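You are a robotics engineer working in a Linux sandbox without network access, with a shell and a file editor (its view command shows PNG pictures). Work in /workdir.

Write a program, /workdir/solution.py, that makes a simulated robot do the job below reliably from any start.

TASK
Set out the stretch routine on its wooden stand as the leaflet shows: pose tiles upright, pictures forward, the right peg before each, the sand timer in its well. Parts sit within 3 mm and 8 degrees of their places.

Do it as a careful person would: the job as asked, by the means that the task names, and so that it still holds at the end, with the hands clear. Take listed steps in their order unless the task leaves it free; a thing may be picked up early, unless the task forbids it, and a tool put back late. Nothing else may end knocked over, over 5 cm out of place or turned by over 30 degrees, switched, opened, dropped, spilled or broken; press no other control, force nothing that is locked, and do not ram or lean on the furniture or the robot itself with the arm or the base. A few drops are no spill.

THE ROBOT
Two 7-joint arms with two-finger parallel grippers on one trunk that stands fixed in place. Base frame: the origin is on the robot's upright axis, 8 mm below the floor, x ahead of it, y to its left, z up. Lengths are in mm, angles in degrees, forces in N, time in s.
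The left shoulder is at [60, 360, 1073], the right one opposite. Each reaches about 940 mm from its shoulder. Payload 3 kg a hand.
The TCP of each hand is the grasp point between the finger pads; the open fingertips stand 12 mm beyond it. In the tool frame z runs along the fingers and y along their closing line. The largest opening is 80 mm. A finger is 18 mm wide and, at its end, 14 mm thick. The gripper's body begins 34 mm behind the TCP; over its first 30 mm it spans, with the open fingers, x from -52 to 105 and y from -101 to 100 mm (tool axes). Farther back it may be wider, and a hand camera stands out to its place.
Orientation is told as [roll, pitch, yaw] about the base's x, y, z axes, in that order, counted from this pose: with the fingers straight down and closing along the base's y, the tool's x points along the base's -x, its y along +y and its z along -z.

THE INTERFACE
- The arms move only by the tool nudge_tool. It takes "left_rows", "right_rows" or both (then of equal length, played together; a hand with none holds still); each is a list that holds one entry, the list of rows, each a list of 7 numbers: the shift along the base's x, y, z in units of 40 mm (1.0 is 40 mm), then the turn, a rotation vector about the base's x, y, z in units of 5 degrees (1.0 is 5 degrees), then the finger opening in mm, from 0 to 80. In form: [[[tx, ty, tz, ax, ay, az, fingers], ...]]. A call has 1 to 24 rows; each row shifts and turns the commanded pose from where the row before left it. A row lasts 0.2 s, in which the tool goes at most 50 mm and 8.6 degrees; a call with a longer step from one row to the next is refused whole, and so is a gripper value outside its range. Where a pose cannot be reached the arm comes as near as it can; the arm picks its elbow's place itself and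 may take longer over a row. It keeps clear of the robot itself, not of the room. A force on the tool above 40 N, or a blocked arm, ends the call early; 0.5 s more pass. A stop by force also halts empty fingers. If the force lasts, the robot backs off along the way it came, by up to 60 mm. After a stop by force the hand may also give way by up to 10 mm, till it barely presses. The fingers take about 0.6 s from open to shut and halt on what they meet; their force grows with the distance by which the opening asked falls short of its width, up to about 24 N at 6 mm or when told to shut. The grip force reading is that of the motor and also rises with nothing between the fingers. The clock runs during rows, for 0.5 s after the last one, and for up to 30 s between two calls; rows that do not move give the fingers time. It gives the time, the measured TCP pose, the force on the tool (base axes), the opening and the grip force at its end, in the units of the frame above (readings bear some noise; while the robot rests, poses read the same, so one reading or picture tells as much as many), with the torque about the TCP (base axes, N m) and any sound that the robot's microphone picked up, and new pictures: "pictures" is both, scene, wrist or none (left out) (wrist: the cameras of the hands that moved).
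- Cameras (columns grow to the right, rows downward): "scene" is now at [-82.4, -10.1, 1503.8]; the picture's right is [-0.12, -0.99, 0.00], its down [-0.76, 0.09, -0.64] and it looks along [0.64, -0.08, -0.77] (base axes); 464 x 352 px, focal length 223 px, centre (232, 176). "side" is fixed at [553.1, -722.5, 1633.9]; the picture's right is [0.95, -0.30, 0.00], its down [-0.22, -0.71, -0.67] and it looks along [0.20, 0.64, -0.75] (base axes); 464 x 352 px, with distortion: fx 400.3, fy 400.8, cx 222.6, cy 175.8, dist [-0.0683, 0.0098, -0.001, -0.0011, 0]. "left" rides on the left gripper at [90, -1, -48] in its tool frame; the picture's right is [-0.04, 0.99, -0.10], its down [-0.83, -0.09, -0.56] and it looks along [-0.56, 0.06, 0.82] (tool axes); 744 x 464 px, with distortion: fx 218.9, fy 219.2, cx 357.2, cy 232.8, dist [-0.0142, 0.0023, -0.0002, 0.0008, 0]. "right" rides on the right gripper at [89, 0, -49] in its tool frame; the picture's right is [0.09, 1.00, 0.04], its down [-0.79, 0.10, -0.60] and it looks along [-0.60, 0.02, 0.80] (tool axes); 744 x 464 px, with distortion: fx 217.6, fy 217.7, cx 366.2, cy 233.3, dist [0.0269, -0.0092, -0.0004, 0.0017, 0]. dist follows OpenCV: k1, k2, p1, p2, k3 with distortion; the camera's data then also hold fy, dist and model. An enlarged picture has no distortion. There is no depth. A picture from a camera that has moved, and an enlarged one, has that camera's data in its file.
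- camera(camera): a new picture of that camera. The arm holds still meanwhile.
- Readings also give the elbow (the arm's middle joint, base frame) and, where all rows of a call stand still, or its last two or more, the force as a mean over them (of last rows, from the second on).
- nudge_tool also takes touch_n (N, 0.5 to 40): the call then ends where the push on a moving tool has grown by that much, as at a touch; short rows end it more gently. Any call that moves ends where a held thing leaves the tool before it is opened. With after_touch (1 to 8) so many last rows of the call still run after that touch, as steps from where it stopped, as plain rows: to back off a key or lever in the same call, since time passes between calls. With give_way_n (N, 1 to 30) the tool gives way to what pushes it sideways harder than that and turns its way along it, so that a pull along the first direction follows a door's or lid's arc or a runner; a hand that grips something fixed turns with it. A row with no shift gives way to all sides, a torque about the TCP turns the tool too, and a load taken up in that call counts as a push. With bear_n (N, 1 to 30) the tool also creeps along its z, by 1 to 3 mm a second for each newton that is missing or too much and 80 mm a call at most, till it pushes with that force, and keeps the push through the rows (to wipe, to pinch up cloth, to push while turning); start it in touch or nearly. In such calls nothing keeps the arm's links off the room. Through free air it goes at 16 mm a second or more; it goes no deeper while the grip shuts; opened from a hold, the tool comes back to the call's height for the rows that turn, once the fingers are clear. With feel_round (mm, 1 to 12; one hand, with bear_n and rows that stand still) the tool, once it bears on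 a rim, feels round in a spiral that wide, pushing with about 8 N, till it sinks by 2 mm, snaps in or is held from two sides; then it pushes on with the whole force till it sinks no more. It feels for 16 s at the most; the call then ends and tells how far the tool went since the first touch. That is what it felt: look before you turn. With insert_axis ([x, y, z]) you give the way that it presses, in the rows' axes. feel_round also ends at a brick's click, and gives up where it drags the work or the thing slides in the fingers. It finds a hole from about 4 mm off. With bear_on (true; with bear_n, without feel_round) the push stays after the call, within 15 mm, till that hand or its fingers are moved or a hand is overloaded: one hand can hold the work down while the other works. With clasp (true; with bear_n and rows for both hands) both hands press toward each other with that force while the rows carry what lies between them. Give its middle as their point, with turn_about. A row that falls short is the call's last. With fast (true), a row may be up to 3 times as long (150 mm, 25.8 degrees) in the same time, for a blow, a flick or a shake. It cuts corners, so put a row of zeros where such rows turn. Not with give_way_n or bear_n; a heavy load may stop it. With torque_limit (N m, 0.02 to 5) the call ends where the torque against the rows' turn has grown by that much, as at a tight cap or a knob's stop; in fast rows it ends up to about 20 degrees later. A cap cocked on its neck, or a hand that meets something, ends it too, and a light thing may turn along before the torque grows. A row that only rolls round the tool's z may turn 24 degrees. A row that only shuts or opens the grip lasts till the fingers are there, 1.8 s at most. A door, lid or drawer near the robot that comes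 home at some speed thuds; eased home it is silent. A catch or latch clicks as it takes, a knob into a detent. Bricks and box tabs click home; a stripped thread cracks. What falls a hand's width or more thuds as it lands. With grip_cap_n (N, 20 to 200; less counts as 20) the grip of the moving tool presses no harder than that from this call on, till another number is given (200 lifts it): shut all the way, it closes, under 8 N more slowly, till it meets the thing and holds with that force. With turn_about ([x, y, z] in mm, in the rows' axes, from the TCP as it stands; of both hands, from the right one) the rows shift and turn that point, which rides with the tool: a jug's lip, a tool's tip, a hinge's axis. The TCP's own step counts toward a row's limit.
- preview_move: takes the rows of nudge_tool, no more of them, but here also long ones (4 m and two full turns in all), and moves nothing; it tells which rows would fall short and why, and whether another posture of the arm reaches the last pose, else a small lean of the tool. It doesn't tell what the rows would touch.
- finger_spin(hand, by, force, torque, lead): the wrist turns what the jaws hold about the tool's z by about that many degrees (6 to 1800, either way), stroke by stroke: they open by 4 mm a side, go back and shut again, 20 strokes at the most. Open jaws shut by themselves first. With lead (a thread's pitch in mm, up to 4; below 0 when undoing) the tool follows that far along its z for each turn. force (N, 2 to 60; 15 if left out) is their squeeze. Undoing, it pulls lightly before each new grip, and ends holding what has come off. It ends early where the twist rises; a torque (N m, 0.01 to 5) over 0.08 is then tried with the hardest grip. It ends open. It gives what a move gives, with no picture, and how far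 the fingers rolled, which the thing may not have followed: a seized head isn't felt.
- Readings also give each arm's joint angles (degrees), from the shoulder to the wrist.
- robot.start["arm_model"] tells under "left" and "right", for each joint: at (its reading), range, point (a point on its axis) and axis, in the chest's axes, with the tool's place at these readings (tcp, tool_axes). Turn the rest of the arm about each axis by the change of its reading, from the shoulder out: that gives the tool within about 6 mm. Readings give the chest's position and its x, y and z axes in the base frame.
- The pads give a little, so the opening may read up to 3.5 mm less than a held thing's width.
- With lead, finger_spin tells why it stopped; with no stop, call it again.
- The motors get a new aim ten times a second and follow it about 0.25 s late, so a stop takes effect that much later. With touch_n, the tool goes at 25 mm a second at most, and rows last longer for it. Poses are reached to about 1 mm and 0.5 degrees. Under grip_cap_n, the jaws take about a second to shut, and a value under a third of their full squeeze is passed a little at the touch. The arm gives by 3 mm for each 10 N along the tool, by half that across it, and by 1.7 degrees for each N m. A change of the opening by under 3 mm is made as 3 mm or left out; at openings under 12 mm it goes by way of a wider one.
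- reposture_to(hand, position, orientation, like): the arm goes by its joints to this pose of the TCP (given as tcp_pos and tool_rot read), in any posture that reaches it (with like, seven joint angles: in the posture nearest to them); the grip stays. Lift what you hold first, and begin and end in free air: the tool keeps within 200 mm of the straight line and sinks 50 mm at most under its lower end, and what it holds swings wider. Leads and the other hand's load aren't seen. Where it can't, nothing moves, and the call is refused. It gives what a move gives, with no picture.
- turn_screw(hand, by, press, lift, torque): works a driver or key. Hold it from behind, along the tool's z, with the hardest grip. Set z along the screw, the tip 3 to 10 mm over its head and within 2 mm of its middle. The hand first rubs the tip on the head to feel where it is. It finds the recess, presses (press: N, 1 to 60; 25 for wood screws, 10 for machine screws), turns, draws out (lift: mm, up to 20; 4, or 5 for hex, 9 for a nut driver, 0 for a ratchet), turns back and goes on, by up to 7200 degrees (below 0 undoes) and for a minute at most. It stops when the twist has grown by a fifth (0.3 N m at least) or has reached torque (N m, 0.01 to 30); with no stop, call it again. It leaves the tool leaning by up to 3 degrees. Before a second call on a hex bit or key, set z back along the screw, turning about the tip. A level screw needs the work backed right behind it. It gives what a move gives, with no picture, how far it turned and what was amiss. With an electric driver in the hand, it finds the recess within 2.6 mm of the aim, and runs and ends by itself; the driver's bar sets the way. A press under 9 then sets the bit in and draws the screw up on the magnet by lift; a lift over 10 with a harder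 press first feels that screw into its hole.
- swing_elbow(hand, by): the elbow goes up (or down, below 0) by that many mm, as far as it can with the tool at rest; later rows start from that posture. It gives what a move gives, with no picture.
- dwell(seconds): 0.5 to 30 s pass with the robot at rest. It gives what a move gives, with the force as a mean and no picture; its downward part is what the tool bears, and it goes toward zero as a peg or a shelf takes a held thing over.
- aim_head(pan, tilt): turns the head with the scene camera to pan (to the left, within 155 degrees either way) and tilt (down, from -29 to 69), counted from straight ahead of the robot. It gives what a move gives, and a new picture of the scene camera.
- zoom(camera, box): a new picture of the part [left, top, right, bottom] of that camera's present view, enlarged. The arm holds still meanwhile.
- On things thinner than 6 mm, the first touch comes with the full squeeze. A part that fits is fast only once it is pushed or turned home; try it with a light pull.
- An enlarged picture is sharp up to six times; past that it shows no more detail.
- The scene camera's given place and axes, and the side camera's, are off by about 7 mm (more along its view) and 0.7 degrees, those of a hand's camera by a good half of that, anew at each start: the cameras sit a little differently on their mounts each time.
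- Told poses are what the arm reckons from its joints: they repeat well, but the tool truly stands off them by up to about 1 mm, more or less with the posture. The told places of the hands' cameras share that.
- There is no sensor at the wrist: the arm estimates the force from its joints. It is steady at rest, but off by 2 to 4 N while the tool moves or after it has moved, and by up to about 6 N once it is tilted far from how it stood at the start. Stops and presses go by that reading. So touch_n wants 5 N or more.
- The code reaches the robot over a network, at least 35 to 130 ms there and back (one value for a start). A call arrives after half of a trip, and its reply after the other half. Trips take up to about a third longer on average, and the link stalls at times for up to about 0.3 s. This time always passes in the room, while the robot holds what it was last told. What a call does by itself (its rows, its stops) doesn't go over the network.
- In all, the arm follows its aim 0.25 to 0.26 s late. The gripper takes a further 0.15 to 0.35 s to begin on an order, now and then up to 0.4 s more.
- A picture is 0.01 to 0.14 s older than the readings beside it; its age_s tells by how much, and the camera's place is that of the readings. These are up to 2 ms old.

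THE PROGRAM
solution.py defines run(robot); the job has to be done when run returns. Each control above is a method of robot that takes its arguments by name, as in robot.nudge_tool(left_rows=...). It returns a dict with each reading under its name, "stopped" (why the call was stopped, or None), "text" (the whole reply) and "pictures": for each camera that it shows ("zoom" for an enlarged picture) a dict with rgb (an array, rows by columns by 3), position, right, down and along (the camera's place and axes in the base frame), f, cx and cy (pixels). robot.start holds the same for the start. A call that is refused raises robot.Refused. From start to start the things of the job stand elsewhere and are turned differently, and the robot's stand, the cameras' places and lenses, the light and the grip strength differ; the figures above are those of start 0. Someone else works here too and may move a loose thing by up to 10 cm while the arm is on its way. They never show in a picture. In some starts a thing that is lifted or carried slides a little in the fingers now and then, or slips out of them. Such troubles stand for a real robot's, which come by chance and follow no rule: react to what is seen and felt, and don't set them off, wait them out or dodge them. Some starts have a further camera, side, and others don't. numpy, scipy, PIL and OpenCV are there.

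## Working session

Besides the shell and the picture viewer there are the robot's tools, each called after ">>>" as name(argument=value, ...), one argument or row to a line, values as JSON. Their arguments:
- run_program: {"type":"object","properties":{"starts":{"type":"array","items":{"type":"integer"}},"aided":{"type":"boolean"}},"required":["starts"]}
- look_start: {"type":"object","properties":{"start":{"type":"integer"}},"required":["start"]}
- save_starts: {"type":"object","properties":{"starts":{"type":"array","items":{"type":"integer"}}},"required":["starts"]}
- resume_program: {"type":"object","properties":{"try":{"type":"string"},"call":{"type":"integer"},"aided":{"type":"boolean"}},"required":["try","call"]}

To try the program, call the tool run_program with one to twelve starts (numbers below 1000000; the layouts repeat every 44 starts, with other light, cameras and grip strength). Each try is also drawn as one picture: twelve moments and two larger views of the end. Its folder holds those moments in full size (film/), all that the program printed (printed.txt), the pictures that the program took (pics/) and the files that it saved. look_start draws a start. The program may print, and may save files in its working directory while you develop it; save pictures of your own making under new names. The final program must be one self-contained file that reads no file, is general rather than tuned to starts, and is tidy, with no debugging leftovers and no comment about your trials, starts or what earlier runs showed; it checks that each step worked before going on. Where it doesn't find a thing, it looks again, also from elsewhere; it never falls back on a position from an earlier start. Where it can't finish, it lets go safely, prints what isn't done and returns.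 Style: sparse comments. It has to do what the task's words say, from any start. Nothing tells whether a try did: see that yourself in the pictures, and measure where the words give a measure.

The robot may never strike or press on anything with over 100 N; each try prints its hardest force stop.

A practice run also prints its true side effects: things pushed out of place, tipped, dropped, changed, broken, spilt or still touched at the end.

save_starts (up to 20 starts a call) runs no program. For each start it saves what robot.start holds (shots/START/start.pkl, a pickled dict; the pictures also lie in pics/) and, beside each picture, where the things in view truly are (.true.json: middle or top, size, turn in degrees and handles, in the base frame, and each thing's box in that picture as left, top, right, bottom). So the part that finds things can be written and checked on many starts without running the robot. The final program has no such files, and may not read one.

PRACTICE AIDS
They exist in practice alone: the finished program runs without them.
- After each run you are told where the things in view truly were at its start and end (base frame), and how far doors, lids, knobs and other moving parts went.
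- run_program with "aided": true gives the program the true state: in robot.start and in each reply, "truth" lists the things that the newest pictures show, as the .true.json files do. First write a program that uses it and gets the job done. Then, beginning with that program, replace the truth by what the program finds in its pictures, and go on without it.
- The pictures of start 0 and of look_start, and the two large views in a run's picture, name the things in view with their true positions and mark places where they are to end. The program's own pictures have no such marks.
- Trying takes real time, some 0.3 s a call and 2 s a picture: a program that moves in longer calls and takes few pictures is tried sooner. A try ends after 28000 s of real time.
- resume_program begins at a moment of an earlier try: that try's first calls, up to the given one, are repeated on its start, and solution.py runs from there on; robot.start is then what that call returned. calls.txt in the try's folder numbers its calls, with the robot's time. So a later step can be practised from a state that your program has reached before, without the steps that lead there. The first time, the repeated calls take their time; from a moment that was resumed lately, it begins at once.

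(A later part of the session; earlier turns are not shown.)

```bash
cd /workdir && ls && wc -l src/* && cat src/a_base.py src/b_parts.py
```

```text
ba.py
ba2.py
build.py
calls.py
data.py
dev.py
ed.py
geo.py
mont.py
notes.py
pics
probe_lib.py
runs
rv.py
shots
solution.py
src
start0
summ.py
tmp
truth.py
  100 src/a_base.py
  116 src/b_parts.py
  184 src/c_view.py
   85 src/d_leaflet.py
  179 src/d_see.py
   39 src/dev_tail.py
  129 src/e_scene.py
  152 src/f_arm.py
  136 src/g_plan.py
  324 src/h_job.py
 1444 total
"""Sets out the stretch routine: pose tiles, breath pegs and sand timer on their stand.

Poses are 4 x 4 matrices in the base frame (mm, degrees). The frames of the stand and the mat
have x away from the robot, y to its left and z = 0 on the mat. A part's frame has its origin
in the middle of its foot and z along it; a tile's picture faces its -x.
"""
import itertools
from contextlib import suppress
from dataclasses import dataclass, replace

import cv2
import numpy as np
from scipy.optimize import least_squares, linear_sum_assignment
from scipy.spatial import ConvexHull
from scipy.spatial.transform import Rotation

UP = np.array([0.0, 0.0, 1.0])
RANDOM = np.random.default_rng(0)


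class Trouble(Exception):
    """A step did not work out."""


# ---------------------------------------------------------------- geometry

def pose(position=(0, 0, 0), turn=(0, 0, 0)):
    """One pose or many, from positions and rotation vectors."""
    position, turn = np.broadcast_arrays(np.asarray(position, float), np.asarray(turn, float))
    out = np.zeros(position.shape[:-1] + (4, 4))
    matrices = Rotation.from_rotvec(np.radians(turn).reshape(-1, 3)).as_matrix()
    out[..., :3, :3] = matrices.reshape(position.shape[:-1] + (3, 3))
    out[..., :3, 3] = position
    out[..., 3, 3] = 1
    return out


def level(x, y, z, yaw=0):
    x, y, z, yaw = np.broadcast_arrays(x, y, z, yaw)
    return pose(np.stack([x, y, z], -1), yaw[..., None] * UP)


def inverse(frame):
    return np.linalg.inv(frame)


def apply(frame, points):
    points = np.asarray(points, frame.dtype)
    shift = frame[:, None, :3, 3] if frame.ndim == 3 else frame[:3, 3]
    return points @ np.swapaxes(frame[..., :3, :3], -1, -2) + shift


def shifted(frame, by):
    out = frame.copy()
    out[..., :3, 3] += by
    return out


def turn_of(frame):
    return Rotation.from_matrix(frame[..., :3, :3]).as_rotvec(degrees=True)


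def yaw_of(frame):
    return np.degrees(np.arctan2(frame[..., 1, 0], frame[..., 0, 0]))


def norm(vectors):
    return np.sqrt(np.einsum('...i,...i', vectors, vectors))


def unit(vectors):
    return vectors / np.maximum(norm(vectors), 1e-9)[..., None]


def angle(a, b):
    return np.degrees(np.arccos(np.clip(np.sum(unit(a) * unit(b), -1), -1, 1)))


def grid(*axes):
    return np.stack(np.meshgrid(*axes, indexing='ij'), -1).reshape(-1, len(axes)).astype(float)


def box(x, y, z, frame=np.eye(4)):
    """A box from its spans in a frame, as its middle's pose and its half sizes."""
    spans = np.array([x, y, z], float)
    return frame @ pose(spans.mean(1)), np.ptp(spans, axis=1) / 2


def placed(boxes, frame):
    return [(frame @ middle, half) for middle, half in boxes]


# ---------------------------------------------------------------- the kit's dimensions

COLUMNS = (145, 71, -3, -77)
SLOTS = np.array([(x, y, z) for x, z in ((102, 52), (38, 24)) for y in COLUMNS], float)
HOLES = SLOTS - (32, 0, 0)
WELL = np.array([22.0, -152.0, 24.0])
DIGITS = HOLES + [(-0.1, 18.9, 0), (0.2, 18.7, 0), (0.2, 18.3, 0), (0.05, 18.15, 0),
                  (0.5, 18.9, 0), (0.0, 19.25, 0), (1.8, 18.6, 0), (0.25, 18.5, 0)]


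# ---------------------------------------------------------------- parts and hands as solids

# Ranges of hue, saturation and value, in pictures scaled so that the grey mat is (1, 1, 1).
COLOURS = {
    'pink': ((-38, -9), (0.42, 1), (0.7, 4)), 'orange': ((14, 30), (0.6, 1), (0.7, 4)),
    'yellow': ((37, 54), (0.66, 1), (0.7, 4)), 'green': ((88, 140), (0.33, 1), (0.4, 4)),
    'teal': ((153, 195), (0.35, 1), (0.4, 4)), 'blue': ((207, 240), (0.35, 1), (0.4, 4)),
    'purple': ((254, 312), (0.3, 1), (0.4, 4)), 'grey': ((-180, 180), (0, 0.2), (0.45, 1.15)),
    'red': ((-9, 12), (0.55, 1), (0.6, 4)), 'white': ((-180, 180), (0, 0.15), (1.25, 4)),
    'black': ((-180, 180), (0, 0.35), (0, 0.62)), 'steel': ((-180, 180), (0, 0.4), (0, 4)),
    'sand': ((-40, 8), (0.22, 0.7), (0.5, 4)), 'wood': ((20, 55), (0.17, 0.45), (1.05, 4))}
SIDE_SHADE = np.float32((0.24, 0.3, 0.37))
TILE_COLOURS, PEG_COLOURS = list(COLOURS)[:8], list(COLOURS)[8:11]


def lathe(*profile):
    turns = np.radians(np.arange(0, 360, 20))
    return np.array([(r * np.cos(t), r * np.sin(t), z) for r, z in profile for t in turns])


def edge_points(corners, spacing, least):
    """Points on a convex solid's edges, each with its two faces' normals and the solid's middle."""
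    hull = ConvexHull(corners)
    normals = hull.equations[:, :3]
    for face, neighbours in enumerate(hull.neighbors):
        for other in neighbours:
            if other > face and normals[face] @ normals[other] < 0.999:
                start, end = corners[np.intersect1d(hull.simplices[face], hull.simplices[other])]
                count = max(least, round(norm(end - start) / spacing))
                for share in (np.arange(count) + 0.5) / count:
                    yield start + share * (end - start), normals[face], normals[other], corners.mean(0)


class Kind:
    """A shape, as convex solids from the foot up, with the ways that it can rest on a top."""

    def __init__(self, name, solids, spacing, spins=1, lying=()):
        self.name, self.rests = name, [pose(), *lying]
        self.spins = level(0, 0, 0, np.arange(spins) * 360 / spins)
        self.corners = np.concatenate(solids)
        self.boxes = [box(*zip(solid.min(0), solid.max(0))) for solid in solids]
        self.heart, self.half = self.boxes[-1][0][:3, 3], self.boxes[-1][1]
        edges = [list(edge_points(solid, spacing, 1 if spins > 1 else 4)) for solid in solids]
        self.edges = np.concatenate(edges).astype(np.float32).transpose(1, 0, 2)
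        self.lower = np.arange(self.edges.shape[1])[::-1] >= len(edges[-1])


TILE = Kind('tile', [grid((-4, 4), (-26, 26), (0, 72))], spacing=5,
            lying=[pose((-36, 0, 4), (0, 90, 0)), pose((36, 0, 4), (0, -90, 0)),
                   pose((0, 36, 26), (90, 0, 0))])
PEG = Kind('peg', [lathe((3, 0), (4, 1), (4, 14)), lathe((7, 14), (7, 32), (5, 34))],
           spacing=2.5, spins=24, lying=[pose((-24, 0, 7), (0, 90, 0)), pose((0, 0, 34), (180, 0, 0))])
TIMER = Kind('sand timer', [lathe((13, 0), (13, 20)), lathe((13, 60), (13, 78), (11, 80))],
             spacing=4, spins=24, lying=[pose((-70, 0, 13), (0, 90, 0))])
SAND = grid((-2, 2), (-2, 2), (24, 27, 30))
STAND = Kind('stand', [grid((-10, 54), (-185, 185), (0, 24)), grid((54, 118), (-185, 185), (0, 52))],
             spacing=20)
RACK = Kind('rack', [grid((-110, 110), (-35, 35), (0, 12))], spacing=8)
STRIP = Kind('strip', [grid((-13, 13), (-164.5, 164.5), (0, 17.5))], spacing=6)
MAT = Kind('mat', [grid((-320, 400), (-700, 700), (-60, -4)), grid((-135, 135), (-300, 300), (-40, 0))],
           spacing=100)
# Beside and behind the mat stand other things, which the hands keep away from.
OTHER_THINGS = [box((-10, 400), (315, 700), (0, 73)), box((20, 400), (-700, -310), (0, 62)),
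                box((235, 500), (-700, 700), (0, 400))]


@dataclass(eq=False)
class Part:
    kind: Kind
    colour: str
    pose: np.ndarray = None
    figure: np.ndarray = None

    def __str__(self):
        return f'{self.colour} {self.kind.name}'


def finger_boxes(opening):
    boxes = []
    for turn in (0, 180):
        pad = level(0, 0, 0, turn) @ pose((0, opening / 2, 0))
        boxes += [box((-9, 9), (0, 14), (-7, 12), pad),
                  box((-10, 10), (-7, 7), (-38, 0), pad @ pose((0, 8, 0), (24, 0, 0)))]
    return boxes


PALM_BOXES = [box((-21, 21), (-104, 104), (-56, -34)), box((-31, 31), (-104, 104), (-100, -56)),
              box((-53, -21), (-22, 22), (-76, -36)), box((-55, 55), (-55, 55), (-230, -100))]
CAMERA_BOXES = [box((76, 116), (-17, 17), (-78, -36)), box((21, 76), (-12, 12), (-90, -52))]


def gaps(frames, boxes, obstacles, within):
    """For boxes riding on each of the frames, the gaps to obstacles that are less than within.

    Gives the index of each gap's frame, and the gap by the separating axis test.
    """
    fixed = np.float32([middle for middle, _ in obstacles]).reshape(-1, 4, 4)
    fixed_half = np.float32([half for _, half in obstacles]).reshape(-1, 3)
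    fixed_extent = np.einsum('oij,oj->oi', abs(fixed[:, :3, :3]), fixed_half)
    indices, widths = [], []
    for middle, half in boxes:
        moving, half = (frames @ middle).astype(np.float32), half.astype(np.float32)
        apart = fixed[:, :3, 3] - moving[:, None, :3, 3]
        extent = abs(moving[:, :3, :3]) @ half + within
        index, other = np.nonzero((abs(apart) < extent[:, None] + fixed_extent).all(-1))
        a, b = (frame[:, :3, :3].transpose(0, 2, 1) for frame in (moving[index], fixed[other]))
        crossed = np.cross(a[:, :, None], b[:, None]).reshape(-1, 9, 3)
        axes = np.concatenate([a, b, unit(crossed + np.float32(1e-5))], 1)
        spans = np.concatenate([a * half[:, None], b * fixed_half[other, :, None]], 1)
        width = (abs(axes @ apart[index, other, :, None])[..., 0]
                 - abs(axes @ spans.transpose(0, 2, 1)).sum(-1)).max(-1)
        indices.append(index[width < within])
        widths.append(width[width < within])
    return np.concatenate(indices), np.concatenate(widths)
```

```bash
cd /workdir && cat src/c_view.py src/d_see.py
```

```text
# ---------------------------------------------------------------- pictures

class View:
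    """A picture, freed of distortion."""

    def __init__(self, picture, camera):
        axes = np.array([picture['right'], picture['down'], picture['along']]).T
        self.told = pose(picture['position'], turn_of(axes))
        self.camera = camera
        self.focal = np.array([picture['f'], picture.get('fy', picture['f'])], np.float32)
        self.centre = np.array([picture['cx'], picture['cy']], np.float32) - 0.5
        self.rgb = np.asarray(picture['rgb'], np.float32)
        self.size = np.array(self.rgb.shape[1::-1])
        self.border = np.array([2, 2])
        if picture.get('dist') is not None:
            lens = np.eye(3)
            lens[[0, 1], [0, 1]], lens[:2, 2] = self.focal, self.centre
            maps = cv2.initUndistortRectifyMap(lens, np.array(picture['dist'], float), None, lens,
                                               tuple(self.size.tolist()), cv2.CV_32FC1)
            self.rgb = cv2.remap(self.rgb, *maps, cv2.INTER_CUBIC,
                                 borderMode=cv2.BORDER_REPLICATE).clip(0, 255)
            source = np.stack(maps, -1)
            blank = np.argwhere(((source < 0) | (source > self.size - 1)).any(-1))[:, ::-1] / self.size
            self.border = 2 + self.size * np.minimum(blank, 1 - blank).min(1).max(initial=0)
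        self.hand = []

    @property
    def pose(self):
        return self.told @ self.camera.mount

    def project(self, points):
        local = apply(inverse(self.pose).astype(points.dtype), points)
        return local[..., :2] / np.maximum(local[..., 2:], 1) * self.focal + self.centre

    def shows(self, pixels):
        return ((pixels > self.border) & (pixels < self.size - 1 - self.border)).all(-1)

    def mm_per_pixel(self, point):
        return (point - self.pose[:3, 3]) @ self.pose[:3, 2] / self.focal[0]

    def colours(self, pixels):
        return sample(self.rgb, pixels) / self.camera.grey

    def sees(self, points, blockers):
        """Which of the points lie in the picture with neither the hand nor a blocker before them."""
        eye = self.pose[:3, 3].astype(np.float32)
        rays = (points - eye).astype(np.float32)
        ranges = norm(rays)
        rays /= ranges[:, None]
        seen = self.shows(self.project(points))
        for middle, half in self.hand + blockers:
            toward = (middle[:3, 3] - eye).astype(np.float32)
            grazing = toward @ toward - half @ half
            near = np.nonzero(seen & (rays @ toward > (grazing ** 0.5 if grazing > 0 else -1e9)))[0]
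            if len(near):
                slowness = 1 / (middle[:3, :3].T @ rays[near].T + 1e-9)
                at = (toward @ middle[:3, :3])[:, None] * slowness
                spread = half[:, None] * abs(slowness)
                enter, leave = (at - spread).max(0), (at + spread).min(0)
                seen[near] = (enter > leave) | (leave < 0) | (enter > ranges[near] - 2)
        return seen


class Camera:
    """A camera with the correction of its told pose and the colour that the grey mat has in it."""

    def __init__(self, robot, name):
        self.robot, self.name = robot, name
        self.mount = np.eye(4)
        self.grey = np.ones(3, np.float32)

    def look(self):
        return View(self.robot.camera(camera=self.name)['pictures'][self.name], self)

    def zoom(self, view, points):
        """An enlarged picture of the points; view is what the camera shows at present."""
        pixels = view.project(points).clip(0, view.size)
        half = max(np.ptp(pixels, axis=0) / view.size).clip(1 / 6, 1) * view.size / 2
        middle = ((pixels.min(0) + pixels.max(0)) / 2).clip(half, view.size - half)
        frame = np.r_[middle - half, middle + half].round().astype(int).tolist()
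        enlarged = View(self.robot.zoom(camera=self.name, box=frame)['pictures']['zoom'], self)
        enlarged.hand = view.hand
        return enlarged


def sample(image, pixels):
    """Interpolated values of an image at any array of pixels."""
    flat = pixels.reshape(-1, 2).astype(np.float32)
    padded = np.pad(flat, ((0, 1024 - len(flat) % 1024), (0, 0))).reshape(-1, 1024, 2)
    values = cv2.remap(image, padded, None, cv2.INTER_LINEAR, borderMode=cv2.BORDER_REPLICATE)
    values = values.reshape((-1,) + image.shape[2:])[:len(flat)]
    return values.reshape(pixels.shape[:-1] + image.shape[2:])


def closed(image, size):
    return cv2.morphologyEx(image, cv2.MORPH_CLOSE, np.ones((int(size) | 1,) * 2, np.uint8))


def find_stand(view, middle, spread):
    """The stand's pose from its eight dark slots, searched round (x, y, z, yaw), or None."""
    warm = view.rgb[..., 0] - 0.4 * view.rgb[..., 2]
    warm = cv2.GaussianBlur(np.log(warm.clip(0) + 12), (0, 0), 0.7)
    inner = np.array([(0, -18, 0), (0, -6, 0), (0, 6, 0), (0, 18, 0)])
    outer = np.array([(0, -36, 0), (-11, -6, 0), (11, 6, 0), (0, 34, 0)])
    points = (SLOTS[:, None] + np.stack([inner, outer])[:, None]).reshape(-1, 3)

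    def rate(guesses):
        pixels = view.project(apply(level(*guesses.T).astype(np.float32), points))
        values = sample(warm, pixels).reshape(len(guesses), 2, 8, 4)
        contrast = (values[:, 1] - values[:, 0]).clip(-0.3, 0.6) / 0.6
        return (contrast.mean(2) + contrast.min(2)).mean(1) / 2

    step = np.array([6, 12, 25, 3.0])
    counts = np.ceil(np.array(spread) / step)
    guesses = grid(*[np.arange(-n, n + 1) for n in counts]) * step + middle
    for scale in (0.5, 0.25, 0.12, 0):
        scores = np.concatenate([rate(guesses[i:i + 8000]) for i in range(0, len(guesses), 8000)])
        best = guesses[np.argsort(-scores)[:60]]
        guesses = best.repeat(50, 0) + RANDOM.normal(size=(3000, 4)) * step * scale
        guesses = guesses.clip(np.subtract(middle, spread), np.add(middle, spread))
    return level(*np.median(best, axis=0)) if scores.max() > 0.45 else None


def find_digits(view, stand, blockers, within=8):
    """The pixels of the middles of the digits printed on the stand, by the digits' index."""
    found, step = {}, 0.25
    side = np.arange(-within - 12, within + 12, step)
    patch = grid(side, side, [0]).reshape(len(side), len(side), 3)
    plane = patch + UP
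    surroundings = apply(stand, (DIGITS[:, None] + grid((-7, 0, 7), (-5, 0, 5), [0])).reshape(-1, 3))
    for index in np.nonzero(view.sees(surroundings, blockers).reshape(8, -1).all(1))[0]:
        digit = DIGITS[index]
        pixels = view.project(apply(stand, patch + digit))
        grey = sample(view.rgb, pixels)[..., :2].mean(-1)
        dark = grey < 0.72 * closed(cv2.GaussianBlur(grey, (0, 0), 2), 7 / step)
        count, labels, stats, middles = cv2.connectedComponentsWithStats(dark.astype(np.uint8))
        for label in range(1, count):
            width, height = stats[label, 2:4] * step
            if not (7.5 < width < 12.5 and 12 < height < 16.5
                    and norm(middles[label] * step + side[0]) < within):
                continue
            away = cv2.distanceTransform((labels != label).astype(np.uint8), cv2.DIST_L2, 3) * step
            ink, ring = away < 1.5, (away >= 1.5) & (away < 3)
            wood = plane @ np.linalg.lstsq(plane[ring], grey[ring], rcond=None)[0]
            shade = 1 - grey / np.maximum(wood, 1)
            if abs(shade[ring]).max() < 0.25 and view.shows(pixels[ring]).all():
                middle = np.average(patch[ink], 0, (shade[ink] - 0.05).clip(0))
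                found[index] = view.project(apply(stand, middle + digit))
    return found


def digit_errors(view, digits, stand):
    points = apply(stand, DIGITS[list(digits)])
    errors = view.project(points) - np.array(list(digits.values()))
    return errors * view.mm_per_pixel(points)[:, None]


def fit_stand(view, digits, stand, trust):
    """The stand's pose by one view's digits; trust is how far (x, y, z, yaw) may be off."""
    def errors(change):
        return np.r_[digit_errors(view, digits, stand @ level(*change)).ravel() / 0.15,
                     change / trust]
    return stand @ level(*least_squares(errors, np.zeros(4), loss='soft_l1', f_scale=2).x)


def calibrate(sightings, mounts, stand):
    """Corrects the cameras' mounts, in place, so that all views agree; gives the stand's pose."""
    sightings = [(view, digits) for view, digits in sightings if len(digits) >= 2]

    def errors(values):
        changes = values[4:].reshape(-1, 6)
        for mount, change in zip(mounts, changes):
            mount[:] = pose(change[:3], change[3:])
        out = [values[:4] / 100, (changes / (4, 4, 4, 0.4, 0.4, 0.4)).ravel()]
        for view, digits in sightings:
            off = digit_errors(view, digits, stand @ level(*values[:4]))
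            # The arm's own error shifts all digits of a view alike, so their mean counts less.
            out += [(off - off.mean(0)).ravel() / 0.15, off.mean(0) / 0.3]
        return np.concatenate(out)
    values = least_squares(errors, np.zeros(4 + 6 * len(mounts)), loss='soft_l1', f_scale=2).x
    errors(values)
    return stand @ level(*values[:4])



# ---------------------------------------------------------------- seeing the parts

ON_A_TOP = (3, 3, 0.01, 0.01, 0.01, 5)


def likeness(samples, colour):
    """How well each sample fits a named colour, from 0 to 1."""
    low, high = np.array(COLOURS[colour], np.float32).T
    hsv = cv2.cvtColor(np.pad(samples.reshape(1, -1, 3), ((0, 0), (1, 0), (0, 0))),
                       cv2.COLOR_RGB2HSV)[0, 1:]
    hsv[:, 0] = (hsv[:, 0] - low[0] + 180) % 360 + low[0] - 180 if low[0] > -180 else 0
    off = (hsv - hsv.clip(low, high)) / np.float32((6, 0.08, 0.17))
    return np.exp(-norm(off) ** 2 / 2).reshape(samples.shape[:-1])


class Outline:
    """The points that a view shows of a part's outline and of its top's rim, for many poses."""

    def __init__(self, part, poses, view, blockers, crease=0.55):
        kind, poses = part.kind, poses.astype(np.float32)
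        points, first, second, middles = kind.edges
        eyes = np.einsum('nji,nj->ni', poses[:, :3, :3],
                         view.pose[:3, 3].astype(np.float32) - poses[:, :3, 3])
        # A face ranks 0 if it is turned away, and else the higher the more it looks up.
        # A tile's face mirrors its surroundings at a grazing angle, so that counts as turned away.
        grazing = norm(eyes - kind.heart)[:, None] * (0.17 if kind is TILE else 0)
        ranks = np.array([(eyes @ normals.T > np.sum(normals * points, -1) + grazing)
                          * (2 + poses[:, 2, :3] @ normals.T) for normals in (first, second)])
        index, edge = np.nonzero(abs(ranks[0] - ranks[1]) > crease)
        sight = eyes[index] - points[edge]
        # The upper solid hides those points of the lower one whose line of sight meets its base.
        rise = (kind.heart[2] - kind.half[2] - points[edge, 2]) / np.maximum(sight[:, 2], 1e-3)
        covered = norm(points[edge, :2] + sight[:, :2] * rise[:, None]) < kind.half[0] + 0.3
        at = np.einsum('nij,nj->ni', poses[index, :3, :3], points[edge]) + poses[index, :3, 3]
        seen = view.sees(at, blockers) & ~(covered & kind.lower[edge])
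        self.index, self.points, edge = index[seen], at[seen], edge[seen]
        ranks, turns = ranks[:, self.index, edge], poses[self.index, :3, :3]
        shown, other = np.where((ranks[0] > ranks[1])[:, None], (first[edge], second[edge]),
                                (second[edge], first[edge]))
        outward = unit(np.cross(np.cross(shown, other), sight[seen]))
        self.outward = np.einsum('nij,nj->ni', turns, outward)
        self.pixels = view.project(self.points)
        self.per_mm = view.project(self.points + self.outward) - self.pixels
        inward = np.einsum('nij,nj->ni', turns, (middles - points)[edge])
        self.inner = view.project(self.points + 0.5 * inward)
        self.colour, self.steel = part.colour, kind.lower[edge] & (kind is PEG)
        upward = (ranks.max(0) - 2).clip(0)
        self.weight = (0.4 + 0.8 * upward) * np.where(kind.lower[edge], 0.5, 1)
        self.light = 1 - (1 - upward[:, None]) * SIDE_SHADE

    def likeness(self, samples):
        samples = samples / self.light.reshape((-1,) + (1,) * (samples.ndim - 2) + (3,))
        fit = likeness(samples, self.colour)
        fit[self.steel] = likeness(samples[self.steel], 'steel')
        return fit


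def evidence(part, poses, views, blockers, slack=1.5):
    """For each pose, how much of the outline shows as an edge of the part's colour, of how much."""
    hits, counts = np.zeros((2, len(poses)))
    for view in views:
        outline = Outline(part, poses, view, blockers)
        step = outline.per_mm * np.maximum(slack, 1.5 / norm(outline.per_mm))[:, None]
        inside, outside = view.colours(outline.pixels - step), view.colours(outline.pixels + step)
        ratio = np.log((inside + 0.1) / (outside + 0.1))
        contrast = norm(ratio - 0.7 * ratio.mean(1, keepdims=True)) ** 2
        fit = outline.likeness(inside) * (0.5 + 0.5 * outline.likeness(view.colours(outline.inner)))
        fit *= contrast / (contrast + 0.005)
        hits += np.bincount(outline.index, outline.weight * fit, len(poses))
        counts += np.bincount(outline.index, outline.weight, len(poses))
    return hits, counts


def rating(part, poses, views, blockers, slack=1.5):
    hits, counts = evidence(part, poses, views, blockers, slack)
    return hits / (counts + 10)


def edge_evidence(part, poses, view, blockers):
    """Like evidence, but for edges of any colour, as the hand's shadow changes the colours."""
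    outline = Outline(part, poses, view, blockers, crease=0.2)
    blur = max(0.3 / view.mm_per_pixel(apply(poses[0], part.kind.heart)), 0.8)
    smooth = np.log(cv2.GaussianBlur(view.rgb, (0, 0), blur) + 10)
    step = blur * unit(outline.per_mm)

    def change(at, by):
        return norm(sample(smooth, outline.pixels + at + by) - sample(smooth, outline.pixels + at - by)) ** 2
    beside = np.minimum(change(3 * step, step), change(-3 * step, step))
    fit = change(0, step)
    fit /= fit + 6 * change(0, step[:, ::-1] * (1, -1)) + 2 * beside + 0.003
    return np.bincount(outline.index, fit, len(poses)), np.bincount(outline.index, minlength=len(poses))


def refine(part, start, views, blockers, trust, axes=np.eye(4), reach=3):
    """Fits the outline to the pictures' edges. Trust is how far the part may have shifted along
    and turned about each of the axes."""
    pivot = pose(apply(start, part.kind.heart), turn_of(axes))
    change, current = np.zeros(6), start
    for span in np.geomspace(reach, 0.7, 6):
        normal, pull = np.diag(1 / np.square(trust)), -change / np.square(trust)
        for view in views:
            outline = Outline(part, current[None], view, blockers)
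            pixel = 1 / norm(outline.per_mm)[:, None]
            shares = np.linspace(-1, 1, 31)
            offsets = shares * np.maximum(1.5 * span, 2.5 * pixel)
            width = np.maximum(0.8 * pixel, span / 8)
            deep, inside, outside, far = (
                view.colours(outline.pixels[:, None]
                             + outline.per_mm[:, None] * (offsets + by * width)[..., None])
                for by in (-2.5, -1, 1, 2.5))
            edge = norm(inside - outside) / (0.2 + norm(inside).mean(1, keepdims=True))
            sides = (0.1 + outline.likeness(deep)) * (1 - 0.6 * outline.likeness(far))
            best = np.argmax(edge * sides * (1 - 0.8 * shares ** 2), 1)[:, None]
            peak = (edge + 1e-4) ** 2 * np.exp(
                -((offsets - np.take_along_axis(offsets, best, 1)) / (2.5 * width)) ** 2)
            off = np.sum(peak * offsets, 1) / np.sum(peak, 1)
            strength = np.take_along_axis(edge * sides, best, 1)[:, 0] ** 2
            noise = 0.3 + 0.5 * pixel[:, 0] + span / 4
            weight = strength / (strength + 0.03 ** 2) / (noise ** 2 + 3 * off ** 2)
            outward = outline.outward @ pivot[:3, :3]
            lever = apply(inverse(pivot), outline.points)
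            slopes = np.c_[outward, np.radians(np.cross(lever, outward))]
            normal += slopes.T * weight @ slopes
            pull += slopes.T @ (weight * off)
        change += np.linalg.solve(normal, pull)
        current = pivot @ pose(change[:3], change[3:]) @ inverse(pivot) @ start
    return current


def certainty(part, poses, views, blockers):
    """How surely the part is at each of the poses, by both its colour and its edges."""
    hits, counts = np.sum([edge_evidence(part, poses, view, blockers) for view in views], axis=0)
    return np.sqrt(rating(part, poses, views, blockers) * hits / (counts + 10))


def closeness(part, poses, view, blockers):
    """How well a picture from close by fits each of the poses; its edges count most."""
    hits, counts = edge_evidence(part, poses, view, blockers)
    return hits / (counts + 5) + 0.3 * rating(part, poses, [view], blockers, slack=1)


def leaders(points, scores, crowd, count):
    """The indices of the best points, with no more than a crowd of them close together."""
    chosen = []
    for index in np.argsort(-scores):
        if np.sum(norm(points[chosen] - points[index]) < 15) < crowd:
            chosen.append(index)
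        if len(chosen) == count:
            break
    return np.array(chosen)


def search(part, spots, rest, tumbled, views, blockers):
    """The likeliest pose of a part that rests in a given way on one of the spots."""
    heart = apply(rest, part.kind.heart)
    hearts = spots + UP * (heart[2] + tumbled * RANDOM.uniform(0, 25, (len(spots), 1)))
    fits, counts = np.zeros((2, len(spots)))
    for view in views:
        seen = view.sees(hearts, blockers)
        reach = part.kind.half[1] * 0.7 / view.mm_per_pixel(hearts[seen])[:, None, None]
        pixels = view.project(hearts[seen])[:, None] + reach * grid((-0.5, 0.5), (-0.5, 0.5))
        fits[seen] += likeness(view.colours(pixels), part.colour).mean(1)
        counts += seen
    chance = (fits / (counts + 0.5)) ** 6 + 1e-12
    hearts = hearts[RANDOM.choice(len(hearts), 5000, p=chance / chance.sum())]
    turns = pose(turn=tumbled * RANDOM.normal(0, 25, (len(hearts), 3)))
    turns = level(0, 0, 0, RANDOM.uniform(0, 360, len(hearts))) @ turns
    for spread in (3, 2, 1.2, 0.7, 0.4, 0):
        poses = pose(hearts) @ turns @ shifted(rest, -heart)
        scores = (rating(part, poses, views, blockers, slack=spread) if spread > 1.5
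                  else certainty(part, poses, views, blockers))
        best = leaders(hearts, scores, 8, 40)
        parents = best.repeat(20)
        noise = spread * RANDOM.normal(size=(2, len(parents), 3))
        hearts = hearts[parents] + noise[0] * (1, 1, tumbled)
        turns = pose(turn=noise[1] * (tumbled, tumbled, 1) * 4) @ turns[parents]
    return poses[best[0]]
```

```bash
cd /workdir && cat src/d_leaflet.py src/e_scene.py
```

```text
# ---------------------------------------------------------------- the leaflet

# Places on the leaflet are counted in columns and rows of its pictures.
CELLS = grid(range(2), range(4))[:, None, ::-1]
PEG_ICON = grid(np.linspace(-0.05, 0.05, 5), np.linspace(0.38, 0.46, 5))
TILE_FACE = grid([-4], np.arange(-23, 24, 2), np.arange(18, 69, 2))
CELL_FACE = (TILE_FACE[:, 1:] - (0, 44)) / (-64, -96.5)


def colour_patches(view, middle):
    """The middles of the patches that have a tile's colour and the size of a leaflet's picture."""
    samples = cv2.GaussianBlur(view.rgb, (0, 0), 1) / view.camera.grey / (1 - SIDE_SHADE / 3)
    fits = np.array([likeness(samples, colour) for colour in TILE_COLOURS])
    scale = view.mm_per_pixel(middle)
    for index, fit in enumerate(fits):
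        mask = closed(((fits.argmax(0) == index) & (fit > 0.4)).astype(np.uint8), 14 / scale)
        mask = 1 - closed(1 - mask, 9 / scale)
        for contour in cv2.findContours(mask, cv2.RETR_LIST, cv2.CHAIN_APPROX_SIMPLE)[0]:
            centre, sides, _ = cv2.minAreaRect(contour)
            if (35 < min(sides) * scale and max(sides) * scale < 110
                    and cv2.contourArea(contour) > 0.5 * np.prod(sides)):
                yield centre


def whiteness(samples):
    """How much whiter each sample of a face is than that face's own colour, from 0 to 1."""
    ground = np.percentile(samples, 35, axis=0)
    return ((samples.min(-1) - ground.min()) / (0.5 * ground.max() + 0.05)).clip(0, 1)


def read_leaflet(view, middle):
    """The tile's colour, its figure and the peg's colour for each of the places, or None."""
    centres = np.float32(sorted(colour_patches(view, middle)))
    best, routine = 0.4, None
    for four, columns in itertools.product(itertools.combinations(centres, 4),
                                           itertools.combinations(range(4), 2)):
        corners = [corner for pair in (four[:2], four[2:])
                   for corner in sorted(pair, key=lambda centre: centre[1])]
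        warp = cv2.getPerspectiveTransform(np.float32(grid(columns, (0, 1))), np.array(corners))
        misses = norm(cv2.perspectiveTransform(CELLS, warp) - centres).min(1)
        if np.sum(misses * view.mm_per_pixel(middle) < 8) < 6:
            continue
        faces, icons = (view.colours(cv2.perspectiveTransform(CELLS + spots, warp))
                        / (1 - SIDE_SHADE / 3) for spots in (CELL_FACE, PEG_ICON))
        tile_fits = np.array([likeness(faces, colour).mean(1) for colour in TILE_COLOURS]).T
        peg_fits = np.array([likeness(icons, colour).mean(1) for colour in PEG_COLOURS]).T
        places, tiles = linear_sum_assignment(-tile_fits)
        score = tile_fits[places, tiles].mean() * peg_fits.max(1).mean()
        if score > best:
            best, routine = score, [(TILE_COLOURS[tile], whiteness(face), PEG_COLOURS[peg])
                                    for tile, face, peg in zip(tiles, faces, peg_fits.argmax(1))]
    return routine


def right_way_round(part, guess, views, blockers):
    """Of the poses that give the same outline, the one that the picture or the sand agrees with."""
    if part.kind is PEG:
        return guess
    middle = pose(part.kind.corners.mean(0))
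    turns = pose(turn=[(0, 0, 0), (180, 0, 0), (0, 0, 180), (0, 180, 0)])
    poses = guess @ middle @ turns @ inverse(middle)
    scores = 0.02 * poses[:, 2, 2] + (0.08, 0, 0, 0)
    for index, frame in enumerate(poses):
        points = apply(frame, TILE_FACE if part.kind is TILE else SAND)
        votes, weights = 0, 0
        for view in views:
            seen = view.sees(points, blockers)
            if part.kind is TIMER:
                seen &= view.sees(points, placed(TIMER.boxes, frame))
                weight = seen.mean()
                vote = np.sum(likeness(view.colours(view.project(points[seen])), 'sand') - 0.3)
                vote /= max(seen.sum(), 1)
            else:
                frontal = unit(frame[:3, 3] - view.pose[:3, 3]) @ frame[:3, 0]
                if frontal < 0.15 or seen.mean() < 0.2:
                    continue
                spread = np.cov(part.figure[seen], whiteness(view.colours(view.project(points[seen]))))
                weight = frontal * seen.mean() * spread[0, 0] / part.figure.var()
                vote = spread[0, 1] / np.sqrt((spread[0, 0] + 0.005) * (spread[1, 1] + 0.005)) - 0.3
            votes, weights = votes + weight * vote, weights + weight
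        scores[index] += votes / (weights + 0.15)
    note('round', str(part), scores)
    return poses[scores.argmax()]


# ---------------------------------------------------------------- what is where

@dataclass(frozen=True)
class Seat:
    """A place for a part on a fixture: in a socket of some depth, or resting on its top."""
    kind: Kind
    fixture: Part
    rim: tuple
    depth: float = 0
    yaw: float = 0
    rest: int = 0

    @property
    def pose(self):
        return (self.fixture.pose @ level(*self.rim, self.yaw) @ pose(-self.depth * UP)
                @ self.kind.rests[self.rest])

    def misfit(self, frame):
        """How many mm and degrees a part at this pose is off the seat."""
        off = inverse(self.pose) @ frame
        middle = self.kind.corners.mean(0)
        turn = norm(turn_of(off)) if self.kind is TILE else angle(off[:3, 2], UP)
        return np.array([norm(apply(off, middle) - middle), turn])


class Scene:
    def __init__(self, stand):
        self.mat, self.stand = Part(MAT, 'grey', stand), Part(STAND, 'wood', stand)
        self.racks = [Part(RACK, 'wood', stand @ pose((0, y, 0))) for y in (252, -252)]
        self.strip = Part(STRIP, 'wood', stand @ pose((-105, 0, 0)))
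        self.fixtures = [self.mat, self.stand, *self.racks, self.strip]
        self.parts = []
        self.sockets = {
            TILE: [Seat(TILE, self.stand, tuple(rim), 16) for rim in SLOTS]
            + [Seat(TILE, rack, (x, 0, 12), 9) for rack in self.racks for x in (-93, -31, 31, 93)],
            PEG: [Seat(PEG, self.stand, tuple(rim), 14) for rim in HOLES]
            + [Seat(PEG, self.strip, (0, y, 18), 14) for y in range(-147, 148, 42)],
            TIMER: [Seat(TIMER, self.stand, tuple(WELL), 16)]}

    def others(self, without=None):
        return [solid for part in self.parts if part is not without and part.pose is not None
                for solid in placed(part.kind.boxes, part.pose)]

    def solids(self, without=None):
        return self.others(without) + [solid for part in self.fixtures if part is not without
                                       for solid in placed(part.kind.boxes, part.pose)]

    def obstacles(self, without=None):
        return self.solids(without) + placed(OTHER_THINGS, self.mat.pose)

    def is_free(self, seat, part):
        return not len(gaps(seat.pose[None], part.kind.boxes, self.others(part), within=5)[0])

    def stopovers(self, part):
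        """The seats where a part can be put down in order to take a new grip on it."""
        kind, (left, right) = part.kind, self.racks
        seats = list(self.sockets[kind])
        tops = [(self.mat, (-51, y, 0), yaw) for y in (-120, -40, 40, 120) for yaw in (90, 180, 270)]
        tops += [(self.stand, (64, -150, 52), 180), (self.stand, (86, -174, 52), 270)]
        tops += [(rack, (x, y, 12), yaw) for rack in self.racks for x in (-62, 0)
                 for y, yaw in ((22, 90), (0, 180), (-22, 270))]
        if kind is TILE:
            seats += [replace(seat, yaw=180) for seat in seats]
        if kind is TIMER:
            seats += [Seat(kind, fixture, rim) for fixture, rim, yaw in tops if yaw == 180]
        seats += [Seat(kind, fixture, rim, 0, yaw + 180 * (rest - 1), rest)
                  for fixture, rim, yaw in tops for rest in ((1, 2) if kind is TILE else (1,))]
        return [seat for seat in seats if self.is_free(seat, part)]

    def spots(self):
        """Points all over the tops of the fixtures and of the table round them."""
        spots = apply(self.mat.pose, grid(np.arange(-230, 260, 3), np.arange(-420, 420, 3), [-9]))
        for fixture in self.fixtures:
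            for middle, half in placed(fixture.kind.boxes, fixture.pose):
                over = (abs(apply(inverse(middle), spots)) < half)[:, :2].all(1)
                spots[over, 2] = spots[over, 2].clip(middle[2, 3] + half[2])
        return spots

    def move(self, fixture, new):
        """Notes a fixture's new pose; the parts in its sockets go along."""
        for part in self.parts:
            if part.pose is not None and any(
                    seat.fixture is fixture and seat.misfit(part.pose)[0] < 8
                    for seat in self.sockets[part.kind]):
                part.pose = new @ inverse(fixture.pose) @ part.pose
        fixture.pose = new

    def settle(self, part, guess, views):
        """Fits a part to the views; it stays level unless they show that it leans or stands proud."""
        free = refine(part, guess, views, self.solids(), (3, 3, 2, 8, 8, 8))
        change = inverse(guess) @ free
        rise = (apply(free, part.kind.heart) - apply(guess, part.kind.heart))[2]
        if angle(change[:3, :3] @ guess[2, :3], guess[2, :3]) > 3.5 or abs(rise) > 2:
            return free
        return refine(part, guess, views, self.solids(), ON_A_TOP)

    def consider(self, part, guesses, views):
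        """Takes the part to be at the best of the guesses, if the views bear that out."""
        part.pose = None
        poses = np.array([self.settle(part, guess, views) for guess in guesses])
        scores = certainty(part, poses, views, self.solids())
        scores[gaps(poses, part.kind.boxes, self.others(), within=-4)[0]] = 0
        note('try', str(part), scores)
        if scores.max() > 0.48:
            part.pose = right_way_round(part, poses[scores.argmax()], views, self.solids())

    def find(self, views):
        """Finds all parts anew: where they were or in a socket, else anywhere."""
        guesses, near = [], pose(grid((0, -2, 2), (0, -2, 2), [0]))
        for part in self.parts:
            if part.pose is not None:
                self.consider(part, [part.pose], views)
        for part in self.missing():
            seats = self.sockets[part.kind]
            poses = np.concatenate([seat.pose @ near for seat in seats])
            for seat, scores in zip(seats, rating(part, poses, views, self.solids()).reshape(len(seats), -1)):
                guesses.append((scores.max(), part, seat, seat.pose @ near[scores.argmax()]))
        for score, part, seat, guess in 2 * sorted(guesses, key=lambda guess: -guess[0]):
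            if score > 0.35 and part.pose is None and self.is_free(seat, part):
                self.consider(part, [guess], views)
        for tumbled in (False, True):
            for part in self.missing():
                self.consider(part, [search(part, self.spots(), rest, tumbled, views, self.solids())
                                     for rest in part.kind.rests], views)

    def missing(self):
        return [part for part in self.parts if part.pose is None]
```

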